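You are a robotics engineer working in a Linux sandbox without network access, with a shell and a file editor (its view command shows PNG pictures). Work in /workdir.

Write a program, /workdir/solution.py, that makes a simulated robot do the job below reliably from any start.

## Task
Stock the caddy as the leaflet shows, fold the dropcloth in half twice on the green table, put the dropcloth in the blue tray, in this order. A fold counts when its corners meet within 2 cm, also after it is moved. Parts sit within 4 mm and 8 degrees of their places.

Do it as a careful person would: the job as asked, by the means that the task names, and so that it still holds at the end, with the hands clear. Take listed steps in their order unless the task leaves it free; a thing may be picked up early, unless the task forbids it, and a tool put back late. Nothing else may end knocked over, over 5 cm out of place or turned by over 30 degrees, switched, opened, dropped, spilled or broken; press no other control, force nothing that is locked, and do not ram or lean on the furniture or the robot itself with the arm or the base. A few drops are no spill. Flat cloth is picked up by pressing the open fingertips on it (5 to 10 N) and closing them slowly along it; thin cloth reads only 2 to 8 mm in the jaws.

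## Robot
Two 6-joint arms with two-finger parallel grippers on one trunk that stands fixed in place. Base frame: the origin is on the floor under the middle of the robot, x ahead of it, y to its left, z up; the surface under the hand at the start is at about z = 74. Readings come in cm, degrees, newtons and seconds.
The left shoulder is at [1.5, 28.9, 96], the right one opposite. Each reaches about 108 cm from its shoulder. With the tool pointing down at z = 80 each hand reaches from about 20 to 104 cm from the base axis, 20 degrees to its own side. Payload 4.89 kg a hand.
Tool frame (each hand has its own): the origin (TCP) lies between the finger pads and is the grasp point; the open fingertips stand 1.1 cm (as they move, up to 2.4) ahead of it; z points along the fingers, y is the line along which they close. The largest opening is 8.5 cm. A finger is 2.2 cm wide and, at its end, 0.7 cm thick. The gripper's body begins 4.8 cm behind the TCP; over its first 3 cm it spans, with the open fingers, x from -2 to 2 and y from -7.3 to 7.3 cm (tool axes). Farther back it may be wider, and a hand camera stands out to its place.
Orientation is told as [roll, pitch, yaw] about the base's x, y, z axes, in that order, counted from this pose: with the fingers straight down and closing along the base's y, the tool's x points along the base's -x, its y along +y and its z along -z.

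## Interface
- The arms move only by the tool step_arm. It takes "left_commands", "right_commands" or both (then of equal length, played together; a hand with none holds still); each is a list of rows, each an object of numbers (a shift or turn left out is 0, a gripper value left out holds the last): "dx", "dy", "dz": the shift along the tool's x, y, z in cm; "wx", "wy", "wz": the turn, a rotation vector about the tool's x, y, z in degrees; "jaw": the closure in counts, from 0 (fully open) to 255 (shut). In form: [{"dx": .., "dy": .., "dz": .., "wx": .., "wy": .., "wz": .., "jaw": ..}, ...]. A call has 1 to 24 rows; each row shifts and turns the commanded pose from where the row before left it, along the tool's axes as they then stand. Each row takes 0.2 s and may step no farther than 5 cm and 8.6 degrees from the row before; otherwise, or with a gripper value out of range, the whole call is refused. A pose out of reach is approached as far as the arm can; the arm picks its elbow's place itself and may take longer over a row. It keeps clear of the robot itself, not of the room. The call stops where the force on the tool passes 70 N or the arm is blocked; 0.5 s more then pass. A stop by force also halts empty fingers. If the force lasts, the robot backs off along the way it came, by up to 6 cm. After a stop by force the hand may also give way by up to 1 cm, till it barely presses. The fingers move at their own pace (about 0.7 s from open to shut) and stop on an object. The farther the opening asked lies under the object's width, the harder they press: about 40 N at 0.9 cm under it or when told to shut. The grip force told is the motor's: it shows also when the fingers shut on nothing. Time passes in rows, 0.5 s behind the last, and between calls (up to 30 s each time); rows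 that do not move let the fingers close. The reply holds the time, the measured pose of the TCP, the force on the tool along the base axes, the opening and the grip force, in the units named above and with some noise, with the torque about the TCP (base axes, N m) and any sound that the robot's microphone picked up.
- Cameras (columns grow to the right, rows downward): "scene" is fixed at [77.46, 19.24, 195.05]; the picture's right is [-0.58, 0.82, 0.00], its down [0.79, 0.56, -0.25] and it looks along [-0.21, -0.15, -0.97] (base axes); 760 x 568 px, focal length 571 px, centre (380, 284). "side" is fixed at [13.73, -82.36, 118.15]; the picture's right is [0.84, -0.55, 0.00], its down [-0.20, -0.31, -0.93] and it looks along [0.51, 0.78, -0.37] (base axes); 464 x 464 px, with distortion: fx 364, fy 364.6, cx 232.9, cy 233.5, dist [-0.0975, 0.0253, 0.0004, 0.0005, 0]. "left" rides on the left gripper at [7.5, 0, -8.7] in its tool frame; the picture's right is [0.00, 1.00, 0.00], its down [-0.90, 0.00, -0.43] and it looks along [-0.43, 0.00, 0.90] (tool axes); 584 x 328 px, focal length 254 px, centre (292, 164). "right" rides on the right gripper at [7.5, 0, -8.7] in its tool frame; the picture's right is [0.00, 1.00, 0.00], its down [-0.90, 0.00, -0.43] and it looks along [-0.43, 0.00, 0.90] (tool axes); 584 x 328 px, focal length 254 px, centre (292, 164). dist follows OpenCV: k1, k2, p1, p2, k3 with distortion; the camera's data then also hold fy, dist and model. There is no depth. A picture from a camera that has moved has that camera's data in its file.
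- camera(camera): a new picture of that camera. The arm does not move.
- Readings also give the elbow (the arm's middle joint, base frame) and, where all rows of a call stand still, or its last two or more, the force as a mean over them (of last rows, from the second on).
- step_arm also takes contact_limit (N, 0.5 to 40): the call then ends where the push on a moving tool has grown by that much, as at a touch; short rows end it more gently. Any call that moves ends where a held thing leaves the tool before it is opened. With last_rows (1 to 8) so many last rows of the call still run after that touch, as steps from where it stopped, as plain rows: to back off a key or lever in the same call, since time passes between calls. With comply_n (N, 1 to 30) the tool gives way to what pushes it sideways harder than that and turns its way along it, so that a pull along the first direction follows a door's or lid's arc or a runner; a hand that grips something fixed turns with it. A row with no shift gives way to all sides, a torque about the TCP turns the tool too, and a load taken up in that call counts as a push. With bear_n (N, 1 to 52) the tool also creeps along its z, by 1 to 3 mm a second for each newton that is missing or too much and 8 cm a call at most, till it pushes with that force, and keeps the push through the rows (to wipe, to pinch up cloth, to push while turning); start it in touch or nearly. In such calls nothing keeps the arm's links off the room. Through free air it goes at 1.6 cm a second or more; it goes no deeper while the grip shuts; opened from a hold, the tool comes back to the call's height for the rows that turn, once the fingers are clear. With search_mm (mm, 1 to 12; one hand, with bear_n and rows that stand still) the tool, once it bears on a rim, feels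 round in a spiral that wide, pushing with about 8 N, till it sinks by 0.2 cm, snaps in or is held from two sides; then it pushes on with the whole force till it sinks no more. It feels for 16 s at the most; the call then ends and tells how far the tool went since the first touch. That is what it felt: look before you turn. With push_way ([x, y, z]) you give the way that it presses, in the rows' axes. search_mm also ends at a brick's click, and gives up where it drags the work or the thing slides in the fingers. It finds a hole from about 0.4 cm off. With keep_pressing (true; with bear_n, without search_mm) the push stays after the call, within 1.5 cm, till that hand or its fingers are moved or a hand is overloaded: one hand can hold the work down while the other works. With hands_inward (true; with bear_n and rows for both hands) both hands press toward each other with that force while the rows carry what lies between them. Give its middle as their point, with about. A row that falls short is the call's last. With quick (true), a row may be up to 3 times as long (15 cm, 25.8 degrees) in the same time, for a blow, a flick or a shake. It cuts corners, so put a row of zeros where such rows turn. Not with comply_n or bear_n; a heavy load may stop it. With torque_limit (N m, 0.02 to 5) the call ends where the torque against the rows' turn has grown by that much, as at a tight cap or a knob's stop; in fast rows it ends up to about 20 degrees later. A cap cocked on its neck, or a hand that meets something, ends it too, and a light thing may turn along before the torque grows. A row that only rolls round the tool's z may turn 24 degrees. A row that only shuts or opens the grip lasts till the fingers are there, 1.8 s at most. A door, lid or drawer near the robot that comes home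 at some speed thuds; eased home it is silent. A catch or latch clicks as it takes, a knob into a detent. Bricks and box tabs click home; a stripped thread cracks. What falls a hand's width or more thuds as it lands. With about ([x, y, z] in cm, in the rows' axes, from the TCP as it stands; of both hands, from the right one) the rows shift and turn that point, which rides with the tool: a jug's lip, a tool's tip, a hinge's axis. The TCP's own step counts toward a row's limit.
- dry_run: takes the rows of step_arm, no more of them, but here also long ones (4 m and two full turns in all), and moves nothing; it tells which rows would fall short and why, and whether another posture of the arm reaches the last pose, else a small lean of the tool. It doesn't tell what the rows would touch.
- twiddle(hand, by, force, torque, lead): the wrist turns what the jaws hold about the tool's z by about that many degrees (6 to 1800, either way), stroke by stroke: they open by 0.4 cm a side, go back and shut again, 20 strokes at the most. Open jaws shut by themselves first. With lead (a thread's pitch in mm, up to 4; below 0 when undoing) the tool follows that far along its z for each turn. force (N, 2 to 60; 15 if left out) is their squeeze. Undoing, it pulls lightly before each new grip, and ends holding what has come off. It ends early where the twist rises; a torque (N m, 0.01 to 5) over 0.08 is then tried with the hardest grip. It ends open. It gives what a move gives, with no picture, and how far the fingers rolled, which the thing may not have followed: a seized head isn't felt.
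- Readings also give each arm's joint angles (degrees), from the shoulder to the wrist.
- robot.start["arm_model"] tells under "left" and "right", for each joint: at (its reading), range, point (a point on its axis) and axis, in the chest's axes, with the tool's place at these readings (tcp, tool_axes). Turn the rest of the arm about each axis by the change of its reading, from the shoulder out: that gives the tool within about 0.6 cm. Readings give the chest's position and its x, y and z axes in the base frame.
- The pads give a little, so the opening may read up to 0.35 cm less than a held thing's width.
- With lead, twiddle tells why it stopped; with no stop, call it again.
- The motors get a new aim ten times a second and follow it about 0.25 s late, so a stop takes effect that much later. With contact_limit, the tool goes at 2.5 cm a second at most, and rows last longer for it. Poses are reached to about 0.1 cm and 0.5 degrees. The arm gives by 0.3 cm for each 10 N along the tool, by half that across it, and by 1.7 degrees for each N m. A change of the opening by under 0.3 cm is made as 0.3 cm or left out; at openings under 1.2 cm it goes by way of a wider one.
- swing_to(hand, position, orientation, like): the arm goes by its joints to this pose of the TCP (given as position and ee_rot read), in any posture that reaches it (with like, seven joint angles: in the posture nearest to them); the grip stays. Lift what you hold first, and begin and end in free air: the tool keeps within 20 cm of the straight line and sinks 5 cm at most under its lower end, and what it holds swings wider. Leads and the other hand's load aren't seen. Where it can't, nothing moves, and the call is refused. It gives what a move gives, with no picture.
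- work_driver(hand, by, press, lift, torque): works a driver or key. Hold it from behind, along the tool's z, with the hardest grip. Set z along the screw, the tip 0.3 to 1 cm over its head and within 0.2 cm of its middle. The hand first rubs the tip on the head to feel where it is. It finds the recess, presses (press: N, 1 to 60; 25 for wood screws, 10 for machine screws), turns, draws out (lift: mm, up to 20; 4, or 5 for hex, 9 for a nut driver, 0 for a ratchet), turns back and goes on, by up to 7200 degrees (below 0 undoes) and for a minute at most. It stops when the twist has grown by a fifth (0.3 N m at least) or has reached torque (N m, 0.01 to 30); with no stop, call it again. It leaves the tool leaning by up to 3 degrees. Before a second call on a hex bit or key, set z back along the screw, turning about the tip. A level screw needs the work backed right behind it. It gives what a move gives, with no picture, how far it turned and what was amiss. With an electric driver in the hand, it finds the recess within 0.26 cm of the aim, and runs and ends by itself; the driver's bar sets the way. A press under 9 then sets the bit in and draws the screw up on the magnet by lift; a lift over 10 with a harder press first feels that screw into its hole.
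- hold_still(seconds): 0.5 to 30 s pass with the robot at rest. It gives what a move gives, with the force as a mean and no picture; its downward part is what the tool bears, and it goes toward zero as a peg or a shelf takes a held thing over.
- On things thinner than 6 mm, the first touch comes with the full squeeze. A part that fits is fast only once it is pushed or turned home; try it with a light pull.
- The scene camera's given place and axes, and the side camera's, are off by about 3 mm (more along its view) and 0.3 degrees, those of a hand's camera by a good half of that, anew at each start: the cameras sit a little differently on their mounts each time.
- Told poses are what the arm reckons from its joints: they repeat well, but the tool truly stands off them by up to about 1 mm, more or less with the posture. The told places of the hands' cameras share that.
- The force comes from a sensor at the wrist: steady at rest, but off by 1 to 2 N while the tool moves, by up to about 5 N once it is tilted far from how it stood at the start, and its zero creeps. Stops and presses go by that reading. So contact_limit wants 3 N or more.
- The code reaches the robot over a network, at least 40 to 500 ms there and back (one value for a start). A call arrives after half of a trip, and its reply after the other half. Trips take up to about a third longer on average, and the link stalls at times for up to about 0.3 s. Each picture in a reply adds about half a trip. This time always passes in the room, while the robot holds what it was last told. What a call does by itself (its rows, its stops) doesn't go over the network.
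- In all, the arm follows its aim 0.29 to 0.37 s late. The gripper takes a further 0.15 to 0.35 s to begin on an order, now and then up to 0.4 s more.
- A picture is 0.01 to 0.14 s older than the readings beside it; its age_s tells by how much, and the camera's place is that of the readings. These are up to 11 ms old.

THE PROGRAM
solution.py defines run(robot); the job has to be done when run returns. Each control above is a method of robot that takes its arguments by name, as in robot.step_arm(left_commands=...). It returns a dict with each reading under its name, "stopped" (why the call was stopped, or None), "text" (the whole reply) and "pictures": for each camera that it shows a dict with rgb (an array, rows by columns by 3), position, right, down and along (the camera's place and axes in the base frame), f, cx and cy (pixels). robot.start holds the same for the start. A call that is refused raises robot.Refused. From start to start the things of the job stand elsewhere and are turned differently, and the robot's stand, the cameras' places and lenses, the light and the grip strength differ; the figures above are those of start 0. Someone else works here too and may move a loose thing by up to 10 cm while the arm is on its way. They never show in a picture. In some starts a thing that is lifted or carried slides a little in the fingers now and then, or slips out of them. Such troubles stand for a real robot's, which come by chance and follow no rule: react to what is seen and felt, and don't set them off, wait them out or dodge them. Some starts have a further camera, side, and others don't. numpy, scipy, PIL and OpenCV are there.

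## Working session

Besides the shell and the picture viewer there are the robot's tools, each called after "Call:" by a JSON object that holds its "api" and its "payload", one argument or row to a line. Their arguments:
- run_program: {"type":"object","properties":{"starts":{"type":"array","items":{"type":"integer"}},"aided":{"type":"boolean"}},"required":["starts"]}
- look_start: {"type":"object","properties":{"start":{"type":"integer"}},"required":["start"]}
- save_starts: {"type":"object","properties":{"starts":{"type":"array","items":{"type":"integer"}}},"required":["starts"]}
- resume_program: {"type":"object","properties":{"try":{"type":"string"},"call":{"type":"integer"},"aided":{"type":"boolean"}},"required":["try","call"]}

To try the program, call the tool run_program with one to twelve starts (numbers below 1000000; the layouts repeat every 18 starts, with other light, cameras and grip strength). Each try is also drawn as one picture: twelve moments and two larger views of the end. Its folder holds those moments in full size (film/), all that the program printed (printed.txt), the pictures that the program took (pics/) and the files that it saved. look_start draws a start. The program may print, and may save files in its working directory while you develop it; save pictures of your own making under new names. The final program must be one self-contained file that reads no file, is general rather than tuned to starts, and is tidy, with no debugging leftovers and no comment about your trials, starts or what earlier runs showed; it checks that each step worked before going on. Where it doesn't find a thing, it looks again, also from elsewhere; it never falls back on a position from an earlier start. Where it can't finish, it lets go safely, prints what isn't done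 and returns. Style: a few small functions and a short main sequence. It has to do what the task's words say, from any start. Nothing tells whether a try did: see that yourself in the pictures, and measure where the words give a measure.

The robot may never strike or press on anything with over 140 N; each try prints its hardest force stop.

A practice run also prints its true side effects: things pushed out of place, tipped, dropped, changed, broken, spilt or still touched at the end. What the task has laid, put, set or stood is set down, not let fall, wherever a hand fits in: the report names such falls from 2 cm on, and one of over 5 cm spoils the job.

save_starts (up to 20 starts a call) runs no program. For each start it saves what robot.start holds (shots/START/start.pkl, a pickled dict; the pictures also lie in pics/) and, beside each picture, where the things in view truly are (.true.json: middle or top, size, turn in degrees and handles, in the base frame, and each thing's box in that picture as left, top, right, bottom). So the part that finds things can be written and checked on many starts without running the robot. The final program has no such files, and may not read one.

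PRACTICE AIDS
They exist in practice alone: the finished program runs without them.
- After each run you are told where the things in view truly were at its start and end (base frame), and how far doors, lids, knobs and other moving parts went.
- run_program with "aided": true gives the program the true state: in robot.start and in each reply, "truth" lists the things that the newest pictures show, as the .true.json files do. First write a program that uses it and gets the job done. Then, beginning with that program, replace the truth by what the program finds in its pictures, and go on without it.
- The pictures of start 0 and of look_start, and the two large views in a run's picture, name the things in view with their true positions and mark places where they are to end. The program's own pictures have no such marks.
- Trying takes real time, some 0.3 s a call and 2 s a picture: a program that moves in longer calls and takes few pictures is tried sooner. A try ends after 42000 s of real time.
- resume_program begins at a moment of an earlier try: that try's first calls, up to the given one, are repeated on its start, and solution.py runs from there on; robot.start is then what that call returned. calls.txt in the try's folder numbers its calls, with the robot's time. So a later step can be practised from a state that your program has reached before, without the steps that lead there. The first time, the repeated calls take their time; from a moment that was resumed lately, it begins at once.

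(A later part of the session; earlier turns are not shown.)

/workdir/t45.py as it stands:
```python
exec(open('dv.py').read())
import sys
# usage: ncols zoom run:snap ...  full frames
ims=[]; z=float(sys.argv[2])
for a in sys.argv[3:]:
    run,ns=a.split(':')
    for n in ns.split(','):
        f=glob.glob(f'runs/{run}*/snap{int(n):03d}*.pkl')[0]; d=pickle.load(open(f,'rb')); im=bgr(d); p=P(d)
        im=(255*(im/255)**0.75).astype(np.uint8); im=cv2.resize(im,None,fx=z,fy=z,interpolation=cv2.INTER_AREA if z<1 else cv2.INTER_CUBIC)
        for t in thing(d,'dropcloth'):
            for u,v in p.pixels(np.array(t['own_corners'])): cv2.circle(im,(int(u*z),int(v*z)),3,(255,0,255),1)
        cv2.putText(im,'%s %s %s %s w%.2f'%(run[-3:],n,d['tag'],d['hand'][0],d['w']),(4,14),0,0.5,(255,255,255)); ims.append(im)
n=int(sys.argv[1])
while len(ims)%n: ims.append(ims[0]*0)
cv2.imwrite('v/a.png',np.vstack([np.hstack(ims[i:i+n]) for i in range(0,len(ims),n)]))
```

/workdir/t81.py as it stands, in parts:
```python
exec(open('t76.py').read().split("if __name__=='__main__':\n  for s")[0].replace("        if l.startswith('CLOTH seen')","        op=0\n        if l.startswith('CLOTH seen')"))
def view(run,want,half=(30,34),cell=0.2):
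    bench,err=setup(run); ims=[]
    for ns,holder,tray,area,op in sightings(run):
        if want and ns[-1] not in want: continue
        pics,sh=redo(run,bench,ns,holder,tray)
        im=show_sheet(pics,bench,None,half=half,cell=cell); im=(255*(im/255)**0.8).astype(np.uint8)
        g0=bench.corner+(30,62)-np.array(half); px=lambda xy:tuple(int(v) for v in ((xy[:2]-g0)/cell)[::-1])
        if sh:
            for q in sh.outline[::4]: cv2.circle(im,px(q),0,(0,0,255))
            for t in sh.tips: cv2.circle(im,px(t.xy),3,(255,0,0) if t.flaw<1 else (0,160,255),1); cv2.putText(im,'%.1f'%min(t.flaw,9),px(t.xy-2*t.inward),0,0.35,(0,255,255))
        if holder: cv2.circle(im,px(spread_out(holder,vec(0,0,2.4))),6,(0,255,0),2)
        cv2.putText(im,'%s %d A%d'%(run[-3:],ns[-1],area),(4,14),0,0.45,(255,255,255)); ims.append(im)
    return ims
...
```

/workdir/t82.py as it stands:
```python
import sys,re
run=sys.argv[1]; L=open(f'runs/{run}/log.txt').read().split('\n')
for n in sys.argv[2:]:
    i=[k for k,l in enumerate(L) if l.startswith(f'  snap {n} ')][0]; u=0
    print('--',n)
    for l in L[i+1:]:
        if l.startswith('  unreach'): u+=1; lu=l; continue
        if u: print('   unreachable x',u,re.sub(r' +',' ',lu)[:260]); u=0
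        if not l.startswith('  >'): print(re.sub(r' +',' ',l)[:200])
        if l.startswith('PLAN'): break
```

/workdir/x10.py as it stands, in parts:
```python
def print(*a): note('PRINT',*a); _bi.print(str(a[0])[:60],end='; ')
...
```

```bash
cd /workdir && sed -n 852,872p runs/037_start164/log.txt | cut -c1-190; grep "^tray" runs/037_start164/log.txt; for d in runs/0{14,16,17,26,27,36,37}_start*; do grep -B12 "held thing left" $d/log.txt 2>/dev/null| grep "^grasp\|pick_up.*held thing\|insert.*held thing\|aside.*held thing" | tr '\n' ' ' | sed "s/^/${d#runs/} /" | tr -s ' ' | cut -c1-220; echo; done | grep -v "^$"; python3 t45.py 3 0.9 037_start164:111,112,113 037_start165:40,42,44
```

```text
  snap 110 look_down l
  > look_down l 2 [36.94, 21.09, 117.45] [-0.2, 15.0, 0.0] F [0.1, -0.1, 0.4] w 1.52 0.1 t 1400.4 13859 
  snap 111 look_down l
sheet 534.75 False (([39.7  27.36] 0.20)) True
edge? [48.29  6.77] 2.23 17.43 13.68 16.38 0.98
edge? [39.7  27.36] 0.20 38.49 22.26 17.87 1.00
PLAN hanging_plans ([61.96 -4.04] [43.65 26.25]) 0 36.08 ([ 36.     3.92 118.47] [ 36.    40.   118.47]) ([ 36.     3.92 118.47] [ 36.    40.   118.47]) (0.00 -150.00)
  > hover l 20 [43.74, 26.29, 77.55] [0.0, -0.2, -105.6] F [0.3, 0.4, 0.9] w 5.52 0.1 t 1407.4 13962 
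 
  > press_on l 5 [43.76, 26.29, 76.11] [-0.1, -0.2, -105.6] F [-0.2, 0.6, 6.0] w 5.55 1.5 t 1409.8 13998 
  > play l 3 [43.76, 26.28, 76.11] [-0.2, -0.2, -105.6] F [-0.1, 0.7, 7.2] w 5.55 0.9 t 1411.4 14023 
  > play l 13 [43.8, 26.29, 76.6] [0.0, -0.1, -105.6] F [0.2, 0.3, 1.2] w 0.0 33.4 t 1417.6 14119 stopped in row 13 (left hand): the force on the tool passed its limit at 79 N (the readings 
  > play l 3 [43.8, 26.3, 76.57] [0.0, -0.1, -105.6] F [-0.4, 0.6, 2.3] w 0.0 33.5 t 1419.2 14144 
  > pinch_up l 3 [43.77, 26.3, 79.19] [0.0, 0.0, -105.6] F [-0.1, 0.4, 0.2] w 0.0 33.9 t 1422.0 14187 
PINCH ((l [43.65 26.25] -105.70 0.00 33.90)) False 
RELEASE ((l [43.8  26.29] 2.63 0.00))
  > let_go_of_cloth l 1 [43.76, 26.3, 79.18] [0.0, -0.1, -105.6] F [-0.1, 0.5, 0.2] w 3.19 0.0 t 1424.0 14214 
  > let_go_of_cloth l 8 [43.67, 26.31, 95.9] [0.1, 0.0, -105.6] F [0.3, 0.3, -0.1] w 4.5 0.0 t 1427.0 14253 
PRINT dropcloth: the fingers did not get a clean hold of it
  > look_down l 14 [45.66, 21.01, 117.7] [0.3, 15.0, -0.1] F [-0.2, 0.1, -0.1] w 1.49 0.1 t 1431.6 14317 
  snap 112 look_down l
tray ([51.43 58.45] -20.83 [14.69 10.74] 2 74.00 78.00 0)
014_start45 grasp sample pot 3.76 [ 77.93 -40.56 79.84] [ 0. 0. -1.] -0.00 [0. 0. 0.4] > pick_up r 8 [77.86, -40.55, 91.24] [-0.1, -0.4, 0.1] F [0.9, 0.2, -0.1] w 3.81 0.1 t 234.2 735 stopped in row 7 (right hand): the h
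014_start48 grasp sample pot 3.89 [ 58.93 -24.87 79.84] [ 0. 0. -1.] -0.00 [0. 0. 0.4] > pick_up r 8 [58.83, -24.8, 91.15] [-0.2, 0.1, 0.5] F [-0.6, 0.0, 0.1] w 3.8 0.0 t 209.9 678 stopped in row 7 (right hand): the held
014_start53 grasp sample pot 2.79 [ 62.25 -37.09 79.84] [ 0. 0. -1.] -0.00 [0. 0. 0.4] > insert r 7 [47.34, -28.21, 93.85] [0.2, 0.0, 0.4] F [-0.2, -0.4, 0.2] w 3.57 0.0 t 212.9 646 stopped in row 5 (right hand): the hel
016_start74 grasp roller sleeve 5.13 [ 58.13 -12.57 82.74] [ 0. 0. -1.] -0.00 [0. 0. 0.4] > pick_up r 8 [58.04, -12.56, 94.14] [-0.2, -0.1, 0.2] F [0.0, 0.1, 0.0] w 2.72 0.2 t 155.1 508 stopped in row 7 (right hand): the
017_start101 grasp sample pot 1.63 [ 53.92 -14.77 79.84] [ 0. 0. -1.] 15.00 [0. 0. 0.4] > pick_up r 8 [53.75, -14.79, 90.47] [0.0, 0.1, 15.2] F [-0.5, 0.0, -0.5] w 3.8 0.1 t 269.1 1204 stopped in row 6 (right hand): the 
026_start111 grasp tape roll 1.20 [ 70.89 -21.4 78.37] [ 0. 0. -1.] -0.00 [-2.14 0. 0.4 ] > pick_up r 10 [68.79, -21.38, 89.7] [0.2, -0.2, -0.2] F [0.4, -0.3, 0.3] w 0.89 0.1 t 158.8 585 stopped in row 9 (right hand): th
026_start124 grasp sample pot 2.94 [ 58.44 -34.01 79.84] [ 0. 0. -1.] -0.00 [0. 0. 0.4] > pick_up r 8 [58.38, -33.98, 93.66] [0.0, -0.1, 0.0] F [1.3, -0.1, -1.3] w 3.76 0.0 t 326.0 1236 stopped in row 8 (right hand): the
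027_start130 grasp roller sleeve 3.03 [ 65.22 -37.63 82.74] [ 0. 0. -1.] -0.00 [0. 0. 0.4] > set_aside r 8 [64.09, -31.94, 85.33] [-0.2, 0.2, 1.2] F [0.0, -0.5, 0.1] w 2.84 0.1 t 100.8 521 stopped in row 8 (right hand): 
036_start151 grasp sample pot 2.87 [ 69.83 -31.68 79.84] [ 0. 0. -1.] -0.00 [0. 0. 0.4] > pick_up r 8 [69.77, -31.57, 92.11] [-0.2, -0.2, -0.1] F [-0.9, 0.4, 0.9] w 3.76 0.0 t 312.1 1396 stopped in row 7 (right hand): th
036_start152 grasp sample pot 3.82 [77.5 -9.17 79.84] [ 0. 0. -1.] -0.00 [0. 0. 0.4] > pick_up r 8 [77.52, -9.25, 93.83] [-0.2, -0.3, -0.2] F [-0.5, 0.0, -0.2] w 3.52 0.3 t 320.5 1331 stopped in row 8 (right hand): the h
036_start153 grasp roller sleeve 1.15 [ 56.35 -20.03 82.74] [ 0. 0. -1.] 30.00 [0. 0. 0.4] > insert r 4 [46.56, -26.71, 96.72] [0.6, 0.0, 4.7] F [-0.7, 0.6, -0.1] w 2.81 0.0 t 209.2 972 stopped in row 4 (right hand): the
036_start158 grasp filler bottle 2.43 [ 80.58 -37.63 81.54] [ 0. 0. -1.] -0.00 [0. 0. 0.4] > pick_up r 8 [80.61, -37.54, 93.04] [0.3, -0.2, 0.2] F [0.2, -0.3, -0.1] w 2.48 0.0 t 138.6 757 stopped in row 7 (right hand): t
037_start165 grasp sample pot 1.88 [ 51.11 -50.64 79.84] [ 0. 0. -1.] -0.00 [0. 0. 0.4] > pick_up r 8 [51.19, -50.52, 91.93] [0.2, -0.1, 0.1] F [-0.1, -0.9, 0.1] w 3.82 0.0 t 241.6 1038 stopped in row 7 (right hand): the
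037_start168 grasp sample pot 2.79 [78.4 -3.07 79.84] [ 0. 0. -1.] -0.00 [0. 0. 0.4] > pick_up r 8 [78.36, -2.98, 91.26] [-0.2, 0.1, 0.0] F [0.1, -0.6, -0.3] w 3.47 0.0 t 244.9 1064 stopped in row 7 (right hand): the hel
037_start170 grasp sample pot 3.89 [ 73.94 -46.83 79.84] [ 0. 0. -1.] -0.00 [0. 0. 0.4] > pick_up r 8 [73.92, -46.89, 93.83] [-0.2, -0.1, 0.0] F [0.3, 0.8, 0.8] w 3.36 0.0 t 318.8 1312 stopped in row 8 (right hand): the 
```

View /workdir/v/a.png

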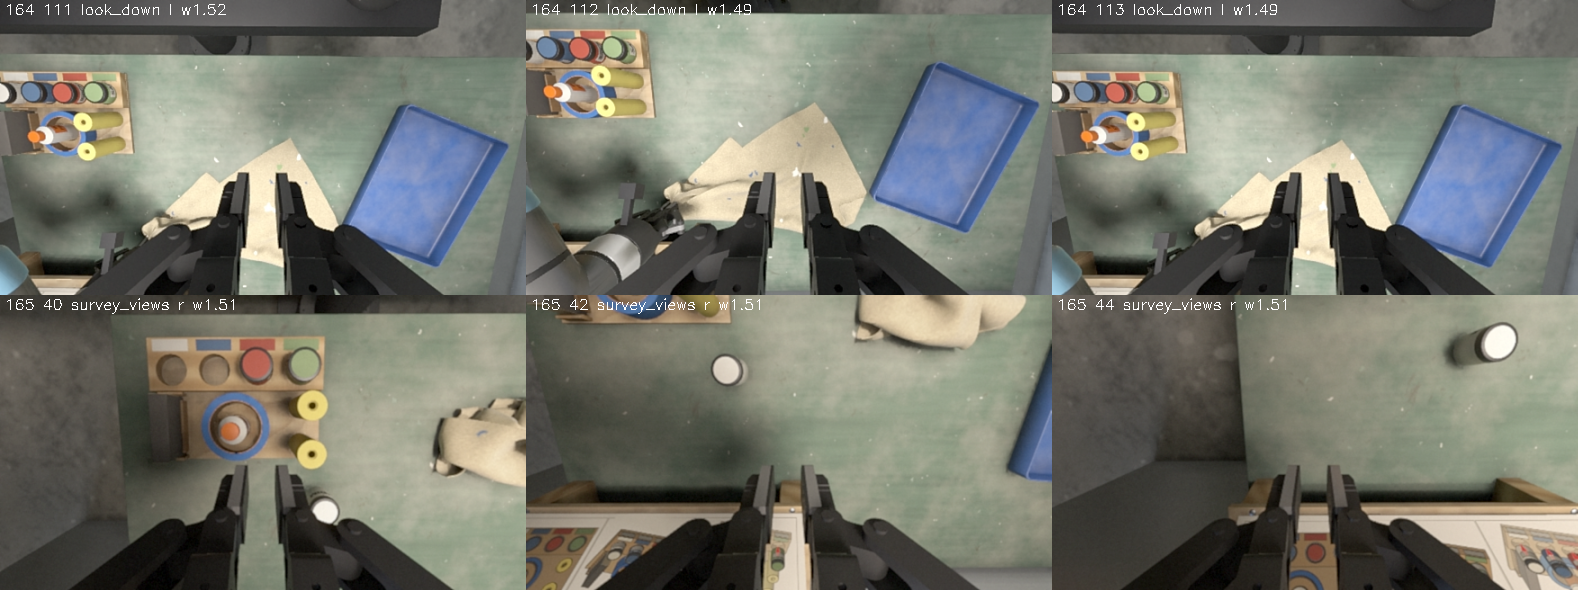

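```bash
cd /workdir && python3 t45.py 4 0.72 037_start164:77,78,79,80,103,104,105,106,131,132,133,134 037_start162:79,80,81,82 037_start166:66,67,68,69; grep -A22 "snap 77 " runs/037_start164/log.txt | cut -c1-200
```

```text
  snap 77 look_down l
sheet 485.60 False (([47.52 37.21] 0.45)) True
edge? [44.46 11.25] 1.31 23.27 17.66 17.71 0.99
edge? [47.52 37.21] 0.45 43.63 14.60 11.00 0.96
  unreachable ((r ([62.13 -3.91 83.53] [62.13 -3.91 83.53] [62.13 -3.91 83.53] [62.13 -3.91 83.53] [62.13 -3.91 83.53] [ 62.21  -4.2  104.47] [ 54.38  -2.62 118.47] [ 45.2   -0.57 118.47] [ 36.     1.
PLAN hanging_plans ([62.12 -3.91] [50.31 34.21]) 0 40.52 ([ 44.     1.7  118.47] [ 44.    42.22 118.47]) ([ 44.     1.7  118.47] [ 44.    42.22 118.47]) (0.00 -150.00)
  > hover l 24 [50.28, 34.15, 79.12] [-0.1, -0.2, -137.1] F [-0.4, 0.3, 0.6] w 5.52 0.0 t 915.9 7453 
  > hover l 1 [50.35, 34.19, 77.56] [0.0, -0.2, -137.1] F [-0.2, 0.0, 0.9] w 5.52 0.0 t 917.1 7462 
 
  > press_on l 5 [50.36, 34.19, 76.17] [-0.1, -0.1, -137.0] F [-0.6, 0.1, 3.5] w 5.55 0.5 t 919.5 7482 
  > play l 3 [50.37, 34.19, 76.16] [-0.1, -0.1, -137.0] F [-1.1, -0.1, 7.7] w 5.55 0.7 t 921.1 7494 
  > play l 13 [50.34, 34.16, 76.56] [-0.2, 0.0, -137.1] F [-0.9, -0.7, 3.7] w 0.25 41.9 t 928.1 7555 
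  > pinch_up l 3 [50.32, 34.17, 78.86] [-0.2, 0.0, -137.1] F [-0.1, -0.2, -0.2] w 0.25 41.3 t 930.1 7575 
PINCH ((l [50.31 34.21] -137.13 0.25 41.30)) False 
  > lead r 15 [43.85, 1.66, 118.4] [0.0, -0.2, 0.1] F [0.6, 0.6, -0.3] w 0.96 39.9 t 934.5 7618 
  > lead l 15 [44.09, 42.24, 118.38] [-0.2, -0.2, -150.1] F [0.3, -0.8, 0.2] w 0.25 41.7 t 934.5 7618 
 
  unreachable ((l ([ 44.    49.46 118.47])) (r ([ 44.    -5.54 118.47])))
  > pull_taut l 24 [44.06, 41.97, 118.42] [-0.1, -0.2, -150.1] F [-0.1, -2.9, 0.4] w 0.25 42.0 t 938.7 7662 stopped in row 10 (left hand): the force on the tool changed by as much as was asked; the co
  > pull_taut r 24 [43.85, -0.78, 118.33] [0.2, -0.1, 0.2] F [0.5, 2.9, -0.3] w 0.99 40.7 t 938.7 7662 stopped in row 10 (left hand): the force on the tool changed by as much as was asked; the command
TAUT 42.74 2.90
  > pull_taut l 1 [44.06, 42.0, 118.41] [-0.1, -0.2, -150.1] F [0.3, -2.8, 0.3] w 0.25 42.2 t 940.3 7676 
  > pull_taut r 1 [43.87, -0.74, 118.43] [0.2, -0.1, 0.2] F [0.3, 2.5, -0.2] w 0.99 40.0 t 940.3 7676 
```

View /workdir/v/a.png

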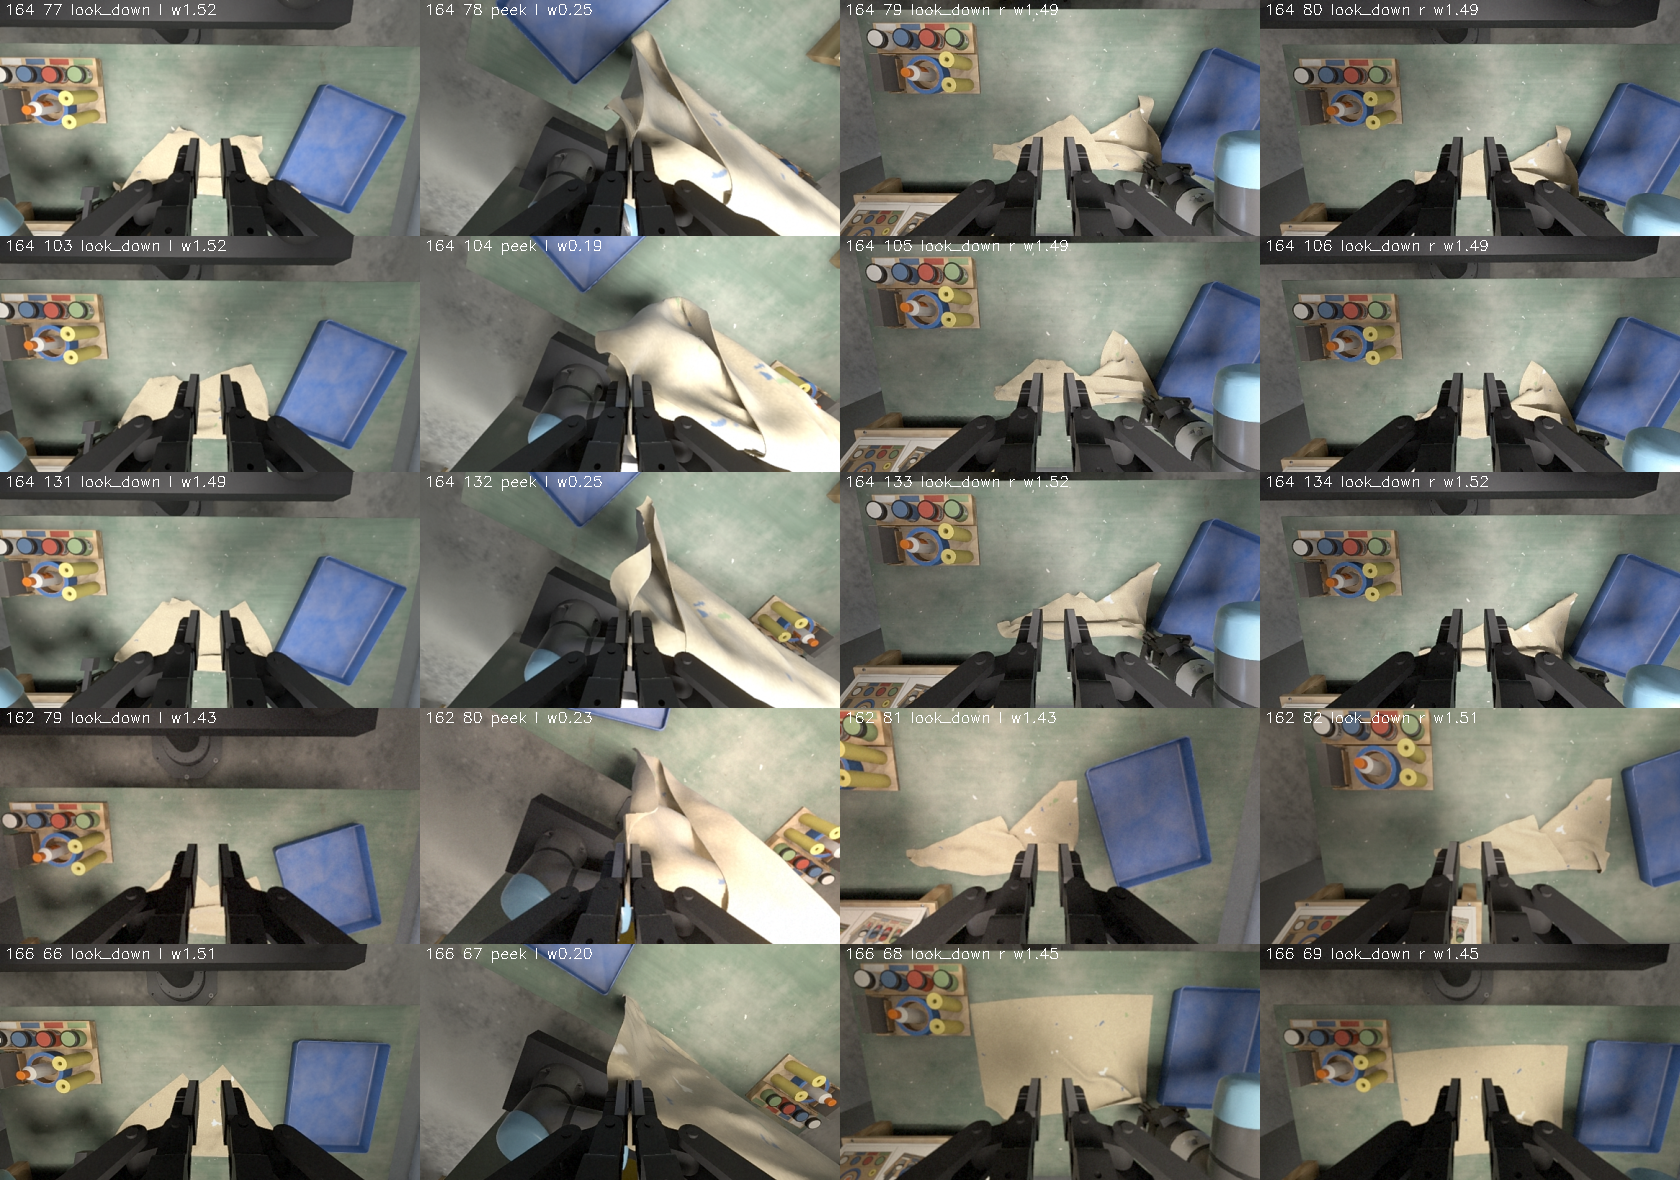

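```bash
cd /workdir && cat > t84.py <<'E'
import sys,re,glob
for run in sys.argv[1:]:
  for d in sorted(glob.glob(f'runs/{run}_start*')):
    out=''; last=None; L=list(open(d+'/log.txt')); pin=''
    b=[l for l in L if l.startswith('bench')][0]; c=list(map(float,re.findall(r'-?\d+\.?\d*',b)))[:2]
    for l in L:
        w=l.split()
        if not w: continue
        if w[0]=='snap': last=w[1]
        elif w[0]=='STATE': out+=' \n   ' if w[2]=='False' else (' HEM' if w[1]=='0' else ' F'+w[1])
        elif w[0]=='sheet': out+='>%d'%(float(w[1])/100)
        elif w[0]=='PLAN' and w[1][0]=='t': out+=' T'
        elif w[0]=='PINCH': m=re.findall(r'\((\w) \[ *([-\d.]+) +([-\d.]+) *\] ([-\d.]+) ([-\d.]+)',l)[0]; pin=m[0].upper()+('*' if float(m[4])>0.32 else '')
        elif w[0]=='EASED': out+=' %s%d@%s'%(pin,float(w[1]),last)
        elif w[0]=='PRINT' and 'dropcloth' in l: out+=' !'
    print(d[5:8]+'_'+d[14:],'c%d,%d'%(round(c[0]),round(c[1])),out)
E
python3 t84.py 027 036 037
```

```text
027_126 c44,-28 >2 
    T>6 R*45@51>6 !>3 
    T>6 R*44@58>6 L28@61>13 R43@64>11 L30@67>15>16 HEM>9 F1>4 
    T>3 !>3 
    T>4
027_128 c34,-23 >2 
    T>8 R50@51>8 !>8 !>7 
    T>7 R43@60>5 T>4 L49@65>2 R24@68>10 !>6 
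    T !>2 
    T !>2 
    T !>2 
    T !>2 
    T>9Traceback (most recent call last):
  File "/workdir/t84.py", line 11, in <module>
    elif w[0]=='sheet': out+='>%d'%(float(w[1])/100)
                                    ~~~~~^^^^^^
ValueError: could not convert string to float: '='
```

```bash
cd /workdir && sed -i "s/elif w\[0\]=='sheet': out/elif w[0]=='sheet' and w[1]!='=': out/" t84.py && python3 t84.py 027 036 | tr -d '\n' | sed 's/ *\(0[23][67]_\)/\n\1/g; s/    */ | /g'
```

```text
027_126 c44,-28 >2 | T>6 R*45@51>6 !>3 | T>6 R*44@58>6 L28@61>13 R43@64>11 L30@67>15>16 HEM>9 F1>4 | T>3 !>3 | T>4
027_128 c34,-23 >2 | T>8 R50@51>8 !>8 !>7 | T>7 R43@60>5 T>4 L49@65>2 R24@68>10 !>6 | T !>2 | T !>2 | T !>2 | T !>2 | T>9
027_130 c39,-28 >2 | T>5 R35@77>1 L33@80>5 R33@83>10 T>3 L41@88>1 T>8 R43@93>13 L29@96>15>16 | T !>16 HEM>8 | T !
027_131 c39,-38 >2 | T>5 R45@59>7 L36@62>12 R29@65>15>16 HEM>9 | T>4 R34@85>2 L*19@88>6 R29@91>5 L27@94>9 T>5 R53@99>5 L27@102>10
027_132 c54,-33 >2 | T>7 R49@51>7 L42@54>13 R29@57>14>16 HEM>9 F1>6 | T>5 R54@80>6 L28@83>15>15 HEM>9 F1>6 | T>8 R54@106>6 L42@109>12
027_133 c39,-33 >2 | T>6 R*45@57>6 T>5 L44@62>8 R42@65>7 L29@68>15 T>8 R54@73>6 L28@76>15>16 HEM>9 F1>4 F2>4 T>7 R54@113>6 L28@116>15>16 HEM>9 F1>5
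027_134 c49,-33 >3 | T>7 R48@51>7 L41@54>12 R29@57>14>15 HEM>9 | T>4 R37@79>6 L40@82>12 R29@85>15>16 HEM>9 F1>5 | T>2 !>3 | T>3
027_137 c44,-33 >3 | T>5 R*44@51>5 L27@54>9 R42@57>11 T>5 L*52@62>6 R23@65>8 L43@68>11 R29@71>14>16 HEM>9 F1>5 | T>2 !>3 | T>3
027_138 c54,-48 >3 | T>6 R*47@52>6 L38@55>12 R30@58>14>16 HEM>9 F1>6 | T>6 R47@85>6 L28@88>9 R42@91>11 T>4 L*52@96>5 R38@99>11
027_140 c49,-33 >2 | T>6 R*47@57>6 L39@60>11 R29@63>14>16 HEM !>15 HEM !>16 HEM !>16 HEM !>16 HEM !>16 HEM !>16 HEM !>15 HEM !>16 HEM !>16 HEM !>16 HEM !>16 HEM !>16 HEM !>16 HEM !>16 HEM !>16 HEM !>16 HEM !>16 HEM !>16 HEM !>16 HEM !>16 HEM !>16 HEM !>16 HEM !
027_142 c44,-38 >3 | T>6 R48@53>7 T>5 L54@58>7 R28@61>15>16 HEM>9 | T>5 R37@77>3 T>4 L54@82>6 R30@85>15>16 HEM>9 F1>6 | T>7 R54@112>3
027_143 c44,-33 >2 | T>5 R48@51>7 L40@54>13 R30@57>14>16 HEM>9 F1>6 | T>5 R46@80>2 T>4 L45@85>6 T>6 R49@90>5 L42@93>11
036_150 c54,-33 >2 | T>7 R49@58>7 L42@61>14 !>3 | T>5 R26@68>1 T>2 L*26@73>2 T>7 R49@78>6 L28@81>15>15 HEM>8 F1>4 F2
036_151 c39,-33 >2 | T>6 R*45@59>5 L36@62>10 R29@65>14>15 HEM>9 | T>8 R55@85>6 L43@88>11 T>7 R55@93>7 L27@96>15>15 HEM>9 F1>4 F2
036_152 c49,-33  !
036_153 c49,-38 >2 | T>6 R*46@74>5 L40@77>11 R29@80>14>16 HEM>9 | T>5 R35@94>4 T>3 L*32@99>3 R19@102>5 L27@105>13>14 HEM !>13 | T>6 R54@120>4 L28@123>14>15 HEM>9 F1>4 F2
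036_154 c54,-38 >2 | T !>2 | T>6 R47@54>6 L28@57>14>16 HEM>9 | T>4 R*33@71>3 T>2 L*32@76>3 T>4 R34@81>9>11 | T>7 R54@96>7 L29@99>14>15 HEM>9 F1>4 F2
036_155 c44,-33 >3 | T>5 R48@51>7 L42@54>12 R29@57>14>13 | T>6 R52@66>6 L30@69>21 T>8 R54@74>6 L28@77>21 T>6 R53@82>6 L29@85>20 T>8 R54@90>6 L28@93>21 T>4 | T>7 R52@102>2 L28@105>12>13 HEM !>11
036_156 c54,-48 >3 | T>6 R49@54>7 T>6 L54@59>3 R28@62>9 L42@65>11 R29@68>14>16 HEM>9 F1>4 F2
036_157 c39,-48 >2 | T>7 R49@51>7 L43@54>11 R28@57>14>16 HEM>9 F1>4 F2>4 | T>6 R52@88>5 L40@91>12 R28@94>14>16 HEM>9 F1 !>3 | T>4 R34@118>1 T>4 L48@123>7 R28@126>14>16 HEM>9 F1>4 F2
036_158 c49,-33 >3 | T>6 R49@94>8 L29@97>14>16 HEM>9 F1>4 | T>4 R35@117>3 L32@120>4 T>7 R53@125>3 L44@128>12 R28@131>14>15 HEM>9 | T>4 R34@145>2 T>2 !>2
036_159 c39,-48 >3 | T>7 R49@52>7 L42@55>12 R29@58>14>16 HEM>9 | T>3 !>3 R*31@74>3 L*21@77>5 T>4>5 | T>6 R*45@94>5 L39@97>2 T>7 R50@102>6 L26@105>7 R42@108>11 T>6 L*41@113>4
036_160 c44,-38 >3 | T>6 R47@53>6 L43@56>13 T>6 R54@61>6 L27@64>9 R43@67>12 L29@70>16>16 HEM>9 F1 !>2 | T>3 !>3 | T>3 !>3 | T>2 !>2 | T>2 !>2 | T>2 !>2 | T>2
036_161 c44,-33 >2 | T>6 R*47@51>6 L39@54>12 R29@57>14>16 HEM>9 | T>4 R34@71>4 T>6 L*52@76>6 R27@79>14>15 HEM>9 F1 !>2 | T>4 !>3 | T>5 R50@101>4 L27@104>10 T>8 R54@109>6
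```

```bash
cd /workdir && sed -i 's/def view(run,want,half=(30,34),cell=0.2)/def view(run,want,half=(30,36),cell=0.25)/' t81.py && python3 t81.py 6 037_162:50,53 037_163:59,62 037_164:50,53 037_166:63,66 037_167:58,61 037_168:57,60 037_169:58,61 037_170:82,85 037_171:57,60 037_172:51,54 036_154:52,55 036_158:92,95 036_151:89 036_160:57 037_172:60,68 037_168:63 027_138:92
```

```text
(no output)
```

View /workdir/v/a.png

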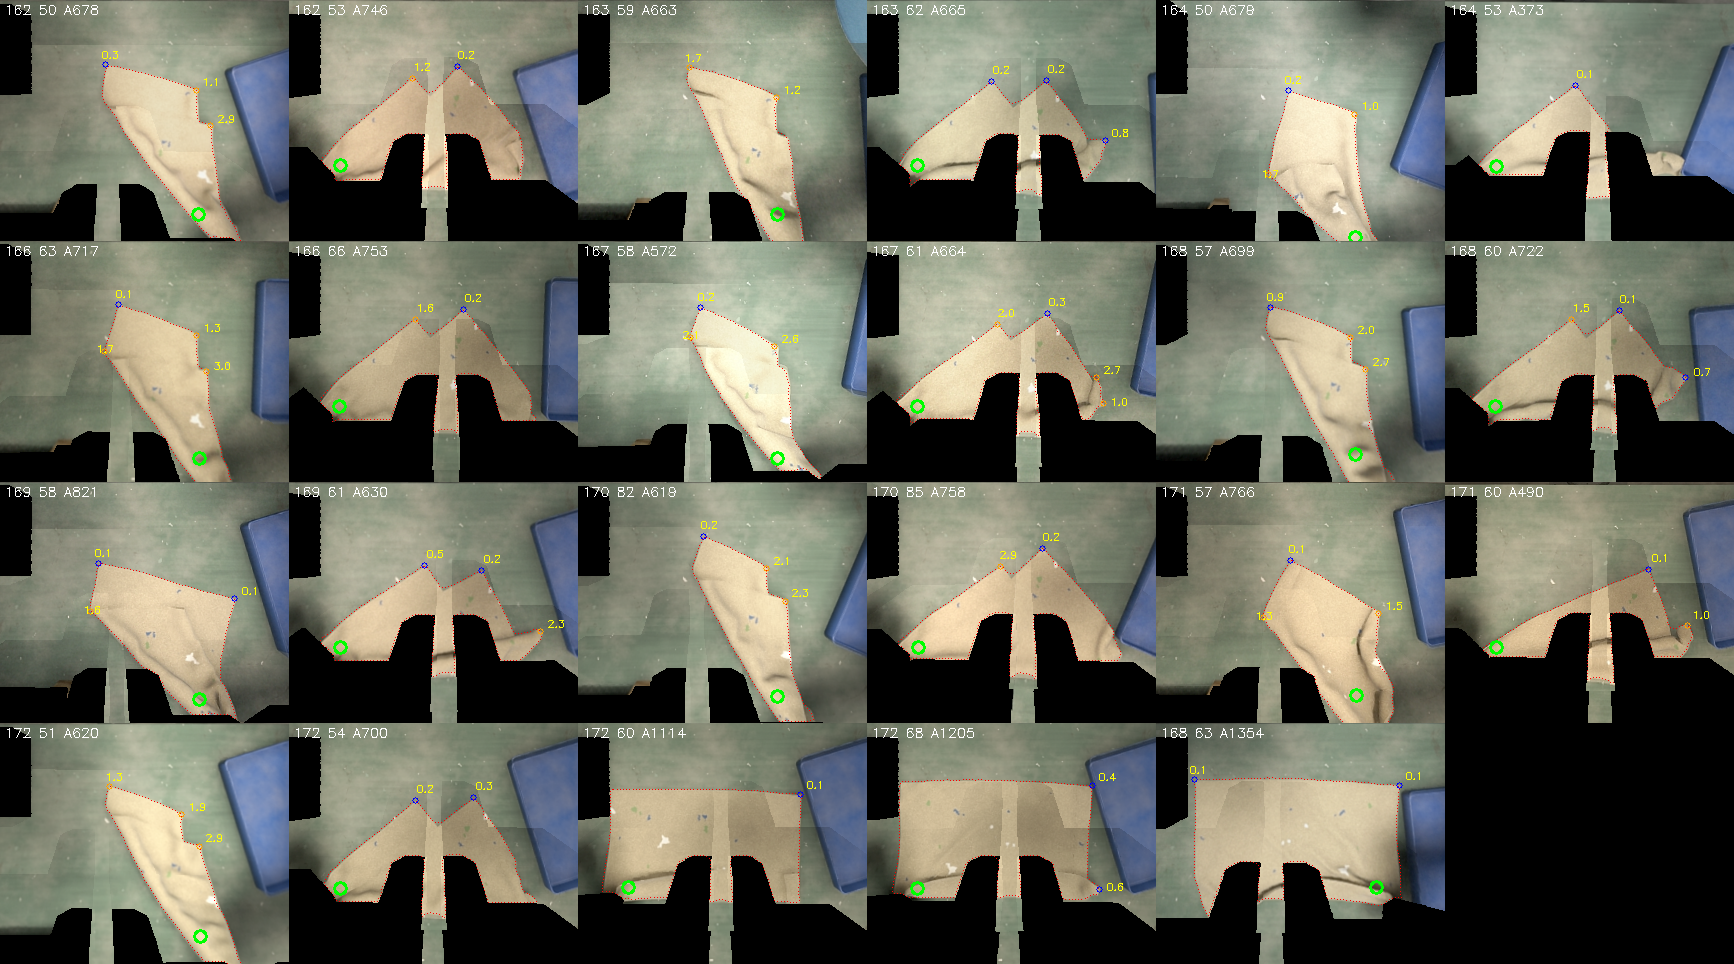

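```bash
cd /workdir && python3 t82.py 037_start162 53 58 66; grep -n "^sheet\|snap" runs/036_start160/log.txt | sed -n 55,62p | cut -c1-120; python3 t82.py 036_start160 58; python3 t82.py 036_start151 90;  python3 t82.py 027_start142 55; python3 t82.py 036_start156 56; cat fake.py; cat t51.py
```

```text
-- 53
sheet 746.05 False (([47.3 20.25] 0.20)) True
edge? [50.11 9.04] 1.20 28.40 21.90 17.81 0.98
edge? [47.3 20.25] 0.20 38.33 24.71 9.50 1.00
   unreachable x 4  unreachable ((r ([72.01 -9.04 83.47] [72.01 -9.04 83.47] [72.01 -9.04 83.47] [72.01 -9.04 83.47] [72.01 -9.04 83.47] [ 72.01 -9.04 104.47] [ 58.09 -0.68 126.47] [ 41.7 8.87 134.52] [ 25.49 18.47 134.49] [ 25.61 18.84 116.47] [74.09 8.77 94.97] [77.9 7.88 93.5
PLAN trailing_plans ([72.01 -9.04]) 0 0.00 ([ 30.46 18.48 134.5 ]) ([83.57 7.68 93.61]) (0.00)
-- 58
sheet 301.55 False (([56.1 27.84] 0.14)) True
edge? [56.1 27.84] 0.14 17.62 15.91 17.50 0.99
PLAN trailing_plans ([72.01 35.42]) 0 0.00 ([ 22.61 0.84 134.47]) ([84.01 27.96 93.47]) (0.00)
-- 66
sheet 788.76 False (([44.68 17.41] 0.41) ([70.19 42.84] 0.93)) True
edge? [70.19 42.84] 0.93 17.66 11.42 15.74 0.99
edge? [44.68 17.41] 0.41 38.81 36.92 18.00 0.84
PLAN trailing_plans ([81.61 29.37]) 0 0.00 ([ 22.61 0.84 134.47]) ([84.01 27.96 93.47]) (0.00)
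284:  snap 53 peek l
299:  snap 54 look_down l
301:  snap 55 look_down l
303:sheet 650.77 False (([50.05 15.04] 0.23)) False
322:  snap 56 peek l
337:  snap 57 look_down r
339:  snap 58 look_down r
341:sheet 1396.59 False (([ 43.21 -19.89] 0.14) ([45.67 31.33] 0.28)) False
-- 58
CLOTH seen ((71.80 25.00 79.20) (78.30 -19.20 75.10) (43.40 -20.00 74.10) (45.70 30.90 74.10)) 0.85 82.30 sides [44.86 34.92 50.95 27.24] diag [53.46 59.78]
sheet 1396.59 False (([ 43.21 -19.89] 0.14) ([45.67 31.33] 0.28)) False
edge? [45.67 31.33] 0.28 27.12 26.29 17.89 0.98
edge? [ 43.21 -19.89] 0.14 53.01 28.75 17.90 0.84
PLAN trailing_plans ([71.96 24.65]) 0 0.00 ([ 22.51 -5.87 134.47]) ([83.96 18.13 93.47]) (0.00)
-- 90
CLOTH seen ((45.00 -8.30 74.10) (42.80 29.60 75.80) (67.20 29.90 80.50) (65.50 -14.90 74.30)) 0.70 81.90 sides [38. 24.85 45.26 21.54] diag [44.64 49.98]
sheet 1107.20 False (([ 44. -13.97] 0.42) ([43.66 30.46] 1.16)) False
edge? [43.66 30.46] 1.16 23.48 23.35 17.71 0.96
edge? [ 44. -13.97] 0.42 47.84 23.00 18.07 0.82
PLAN trailing_plans ([67. 27.98]) 0 0.00 ([ 19. -2.15 134.47]) ([80. 23.12 93.47]) (0.00)
-- 55
CLOTH seen ((46.60 9.10 74.10) (72.00 -19.50 79.80) (50.40 -0.80 74.10) (69.40 29.20 74.10)) 0.52 83.50 sides [38.67 29.13 35.51 30.39] diag [10.6 49.1]
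sheet 750.31 False (([70.63 30.48] 0.60) ([46.34 9.24] 0.26)) False
edge? [50.33 -0.69] 2.50 28.40 21.72 17.90 0.98
edge? [46.34 9.24] 0.26 38.18 25.71 9.33 1.00
edge? [70.63 30.48] 0.60 49.48 1.42 17.76 0.59
PLAN trailing_plans ([ 72.05 -18.99]) 0 0.00 ([ 22.62 12.01 134.47]) ([83.93 -2.04 93.52]) (0.00)
-- 56
CLOTH seen ((57.00 -0.10 74.10) (80.80 -30.50 79.80) (60.90 -9.80 74.20) (82.20 22.40 74.10)) 0.54 83.30 sides [39.03 29.26 38.61 33.78] diag [10.46 53.22]
sheet 793.67 False (([57.51 0.12] 0.13) ([82.93 22.53] 0.22)) False
edge? [ 61.33 -10.01] 2.58 28.03 20.51 17.83 0.98
edge? [57.51 0.12] 0.13 38.03 24.33 9.66 1.00
edge? [82.93 22.53] 0.22 51.65 -1.09 17.89 0.62
PLAN trailing_plans ([ 81.84 -29.11]) 0 0.00 ([ 32.62 1.89 134.47]) ([ 93.35 -12.27 93.63]) (0.00)
exec(open('dv.py').read())
import sys
AM=pickle.load(open('shots/0/start.pkl','rb'))['arm_model']; LAY=pickle.load(open('layouts.pkl','rb'))
J=[0,1,3,4,5,6]
def rot(a,t):
    K=np.array([[0,-a[2],a[1]],[a[2],0,-a[0]],[-a[1],a[0],0]]); return np.eye(3)+np.sin(t)*K+(1-np.cos(t))*K@K
def fk(h,q):
    m=AM[h]; R=np.eye(3); p=np.zeros(3); ax=[]; pt=[]
    for k,j in enumerate(J):
        a=unit(np.array(m['axis'][j])); c=np.array(m['point'][j])+(0,0,96); ax.append(R@a); pt.append(R@c+p)
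        r=rot(a,np.radians(q[k]-m['at'][j])); p=p+R@(c-r@c); R=R@r
    return R@(np.array(m['tcp'])+(0,0,96))+p,R@np.array(m['tool_axes']).T,np.array(ax),np.array(pt)
def ik(h,q,pose):
    rg=np.array(AM[h]['range'])[J]
    for _ in range(12):
        p,R,ax,pt=fk(h,q); e=np.r_[pose.place-p,30*Rotation.from_matrix(pose.axes@R.T).as_rotvec()]
        if norm(e)<0.05: break
        Jc=np.r_[np.cross(ax,p-pt).T,30*ax.T]
        q=np.clip(q+np.degrees(np.linalg.solve(Jc.T@Jc+0.05*np.eye(6),Jc.T@e)).clip(-15,15),rg[:,0],rg[:,1])
    return q,norm(e)<0.3
def track(h,q,a,b):
    n=1+int(max(norm(b.place-a.place)/8,norm(turn_between(a.axes,b.axes))/15))
    for k in range(n):
        q,ok=ik(h,q,between(a,b,(k+1)/n))
        if not ok: return q,False
    return q,True
VERB=False
def truth(*a): return np.zeros((4,3))
def note(*a):
    if VERB and isinstance(a[0],str) and a[0] in('PLAN',): print('  ',*[np.round(x,0) if isinstance(x,float) else x for x in a[1:]])
def step_pose(P,row): return compose(P,Pose(vec(*[row.get(n,0) for n in('dx','dy','dz')]),turn(vec(*[row.get(n,0) for n in('wx','wy','wz')]))))
class Fake:
    class Refused(Exception): pass
    def __init__(s):
        s.q={h:np.array(AM[h]['at'])[J] for h in HANDS}; s.P={h:Pose(*fk(h,s.q[h])[:2]) for h in HANDS}; s.w={LEFT:8.5,RIGHT:8.5}; s.start=s.read(); s.fails=[]; s.rows=0
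    def read(s):
        r={'stopped':None}
        for h,p in s.P.items():
            r[h+'_position']=p.place; r[h+'_ee_rot']=Rotation.from_matrix(p.axes@np.diag([-1.,1,-1])).as_euler('xyz',degrees=True); r[h+'_ft_force']=[0,0,max(0,33*(74-p.place[2]-p.axes[2,2]*fingertip(s.w[h])))]; r[h+'_grip_width']=max(s.w[h],0.3); r[h+'_grip_force']=30
        return r
    def dry_run(s,**k):
        for h in HANDS:
            P,q=s.P[h],s.q[h]; rows=k.get(h+'_commands',[])
            if len(rows)>24 or sum(norm(vec(r['dx'],r['dy'],r['dz'])) for r in rows)>400: print('REFUSED'); raise s.Refused()
            for i,row in enumerate(rows):
                N=step_pose(P,row); q,ok=track(h,q,P,N); P=N
                if not ok: s.fails.append((h[0],i,np.round(N.place).tolist(),np.round(q).tolist())); return {'text':'short'}
        return {'text':'ok'}
    def camera(s,camera): return {'pictures':{camera:S0['pic']}}
    def step_arm(s,**k):
        for h in HANDS:
            for row in k.get(h+'_commands',[]):
                N=step_pose(s.P[h],row); s.q[h],ok=ik(h,s.q[h],N); s.P[h]=N
                if 'jaw' in row: s.w[h]=8.52-0.0334*row['jaw']
            assert len(k.get(h+'_commands',[]))<=24
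        s.rows+=max(len(k.get(h+'_commands',[])) for h in HANDS)+3
        r=s.read()
        if VERB: print('   ',*[(np.round(spread_out(s.P[h],vec(0,0,fingertip(s.w[h])))-(0,0,74),1).tolist(),np.round(r[h+'_ee_rot']).astype(int).tolist()) for h in HANDS if h+'_commands' in k],round(s.w[LEFT],1),*[x for x in k if 'comm' not in x])
        return r
S0=snaps(25,'',run='011')[0]
def poly(*c):
    c=[vec(*p) for p in c]; o=np.concatenate([np.linspace(a,b,int(norm(a-b)/0.2),endpoint=False) for a,b in zip(c,c[1:]+c[:1])])
    return Sheet(o,abs(cv2.contourArea(o.astype(np.float32))),o.mean(0),find_tips(o),True)
def rect(mid,lx,ly,yaw=0): return poly(*[placed(vec(i*lx/2,j*ly/2,0),mid,yaw)[:2] for i,j in((-1,-1),(1,-1),(1,1),(-1,1))])
def bench_of(k):
    c,T=LAY[k]; b=bench_at(*c[:2]); t=[t for t in T if 'tray' in t['name']][0]
    b.tray=Solid(vec(*t['top'][:2]),wrap(t['yaw']+90,180),vec(14.3,10.3),2,TABLE,TABLE+4)
    b.parts=leaflet_parts(np.random.rand(4,3))
    for p in b.parts: p.seated=True
    return b,np.array([t for t in T if t['name']=='dropcloth'][0]['own_corners'])[:,:2]
exec(open('fake.py').read())
import traceback
def peek(*a): pass
V={}; ONE_LAYER=0
VERB='v' in sys.argv
_ft=find_tray
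def attempt(name,f,*a):
    R.fails.clear(); n=R.rows; t=time.process_time(); R.cpu=0; P_.clear()
    try: r=f(*a); print(' ',name+''.join(P_),'(%d) cpu%.0f;'%(len(R.fails),time.process_time()-t-R.cpu),end=''); return r
    except Setback as e: print(name,'FAILED',e,len(R.fails),R.fails[:3]); raise
def timed(f):
    def g(s,**k):
        t=time.process_time(); r=f(s,**k); s.cpu=getattr(s,'cpu',0)+time.process_time()-t; return r
    return g
Fake.dry_run=timed(Fake.dry_run); Fake.step_arm=timed(Fake.step_arm)
P_=[]; _c=choose
def choose(a,b,plans):
    p=_c(a,b,plans)
    if plans.__name__[0]=='h': P_.append(str([round(p.hold.pinches[h].yaw+p.hold.pinches[h].turn) for h in HANDS]).replace(' ','') if p else '[-]')
    return p
def past(h):
    for back in (23,42): look_down(arms,{OTHER[h]:vec(max(fingertips_of(arms,h)[0][0]-back,30),lane(b)+SIDE[OTHER[h]]*5)},54)
def both(): look_down(arms,{h:vec(b.caddy[0]+8,lane(b)+SIDE[h]*15) for h in HANDS},50)
_pt=pull_taut
def pull_taut(arms): return present_hold(arms,HANDS).span
def step(name,rel):
    global straight_run,H,T,ENDS
    past(H); hx=fingertips_of(arms,H)[0]; tips=[]
    if rel is not None:
        rel=vec(rel[0],rel[1]*SIDE[OTHER[H]]); inw=heading(-rel)+(0 if T is None else 45*SIDE[OTHER[H]]); tips=[Tip(hx+rel,toward(inw),1,0.3)]
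    straight_run=lambda o,xy,side,most: xy+18*unit(hx-xy)
    H,T=attempt(name+H[0],pass_on,arms,b,Sheet(None,0,0,tips,True),H,T)
    return np.array([fingertips_of(arms,x)[0] for x in HANDS])
_sr=straight_run
for k in [int(a) for a in sys.argv[1:] if a.isdigit()]:
  try:
    b,c=bench_of(k); R=Fake(); arms=Arms(R); print('\nLAYOUT',k,b.caddy[:2],'lane %.0f'%(lane(b)-b.caddy[1]),end=''); both()
    sh=Sheet(c[:0],0,0,[Tip(c[i],unit(c.mean(0)-c[i]),1,0.3) for i in(3,1)],True)
    park(arms,b,RIGHT); attempt('trail',lambda:handle(arms,choose(arms,b,trailing_plans(b,LEFT,within_reach(arms,b,LEFT,first_pinches(sh,vec(0,0.02))))))); H,T=LEFT,None
    step('diag',(-36,22))
    if 'mirror' in sys.argv: step('trail',None); step('diag',(-38,14))
    if 'long' in sys.argv: step('long',(-28,33)); ends=step('short',(-29,-1))
    elif 'again' in sys.argv: step('short',(-25,18)); step('long',(-43,-1)); step('short',(-29,-1)); step('trail',None); continue
    else: ends=step('short',(-25,18))
    if 'fold' not in sys.argv: continue
    straight_run=_sr; h=H
    d=toward(heading(ends[0]-ends[1])-90); end=np.mean(ends,0)
    past(h); let_go_of_cloth(arms,[h]); both()
    hem=find_hem(rect(end-d*21,46,35,heading(d))); print(' hem',(hem-b.corner).round().tolist(),end='')
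    attempt('F1',fold_lengthwise,arms,b,hem); m=np.mean([fingertips_of(arms,x)[0] for x in HANDS],0); both()
    attempt('F2',fold_across,arms,b,folded_corners(rect(m-(12.5,0),25.5,35.3),1)); m=np.mean([fingertips_of(arms,x)[0] for x in HANDS],0); both()
    park(arms,b,RIGHT)
    attempt('carry',lambda:handle(arms,choose(arms,b,carrying_plans(b,folded_corners(rect(m-(9,0),18,25.7),2))),force=10)); let_go_of_cloth(arms,[LEFT])
  except Setback: print(traceback.format_exc()[-200:],R.fails[-2:])
```

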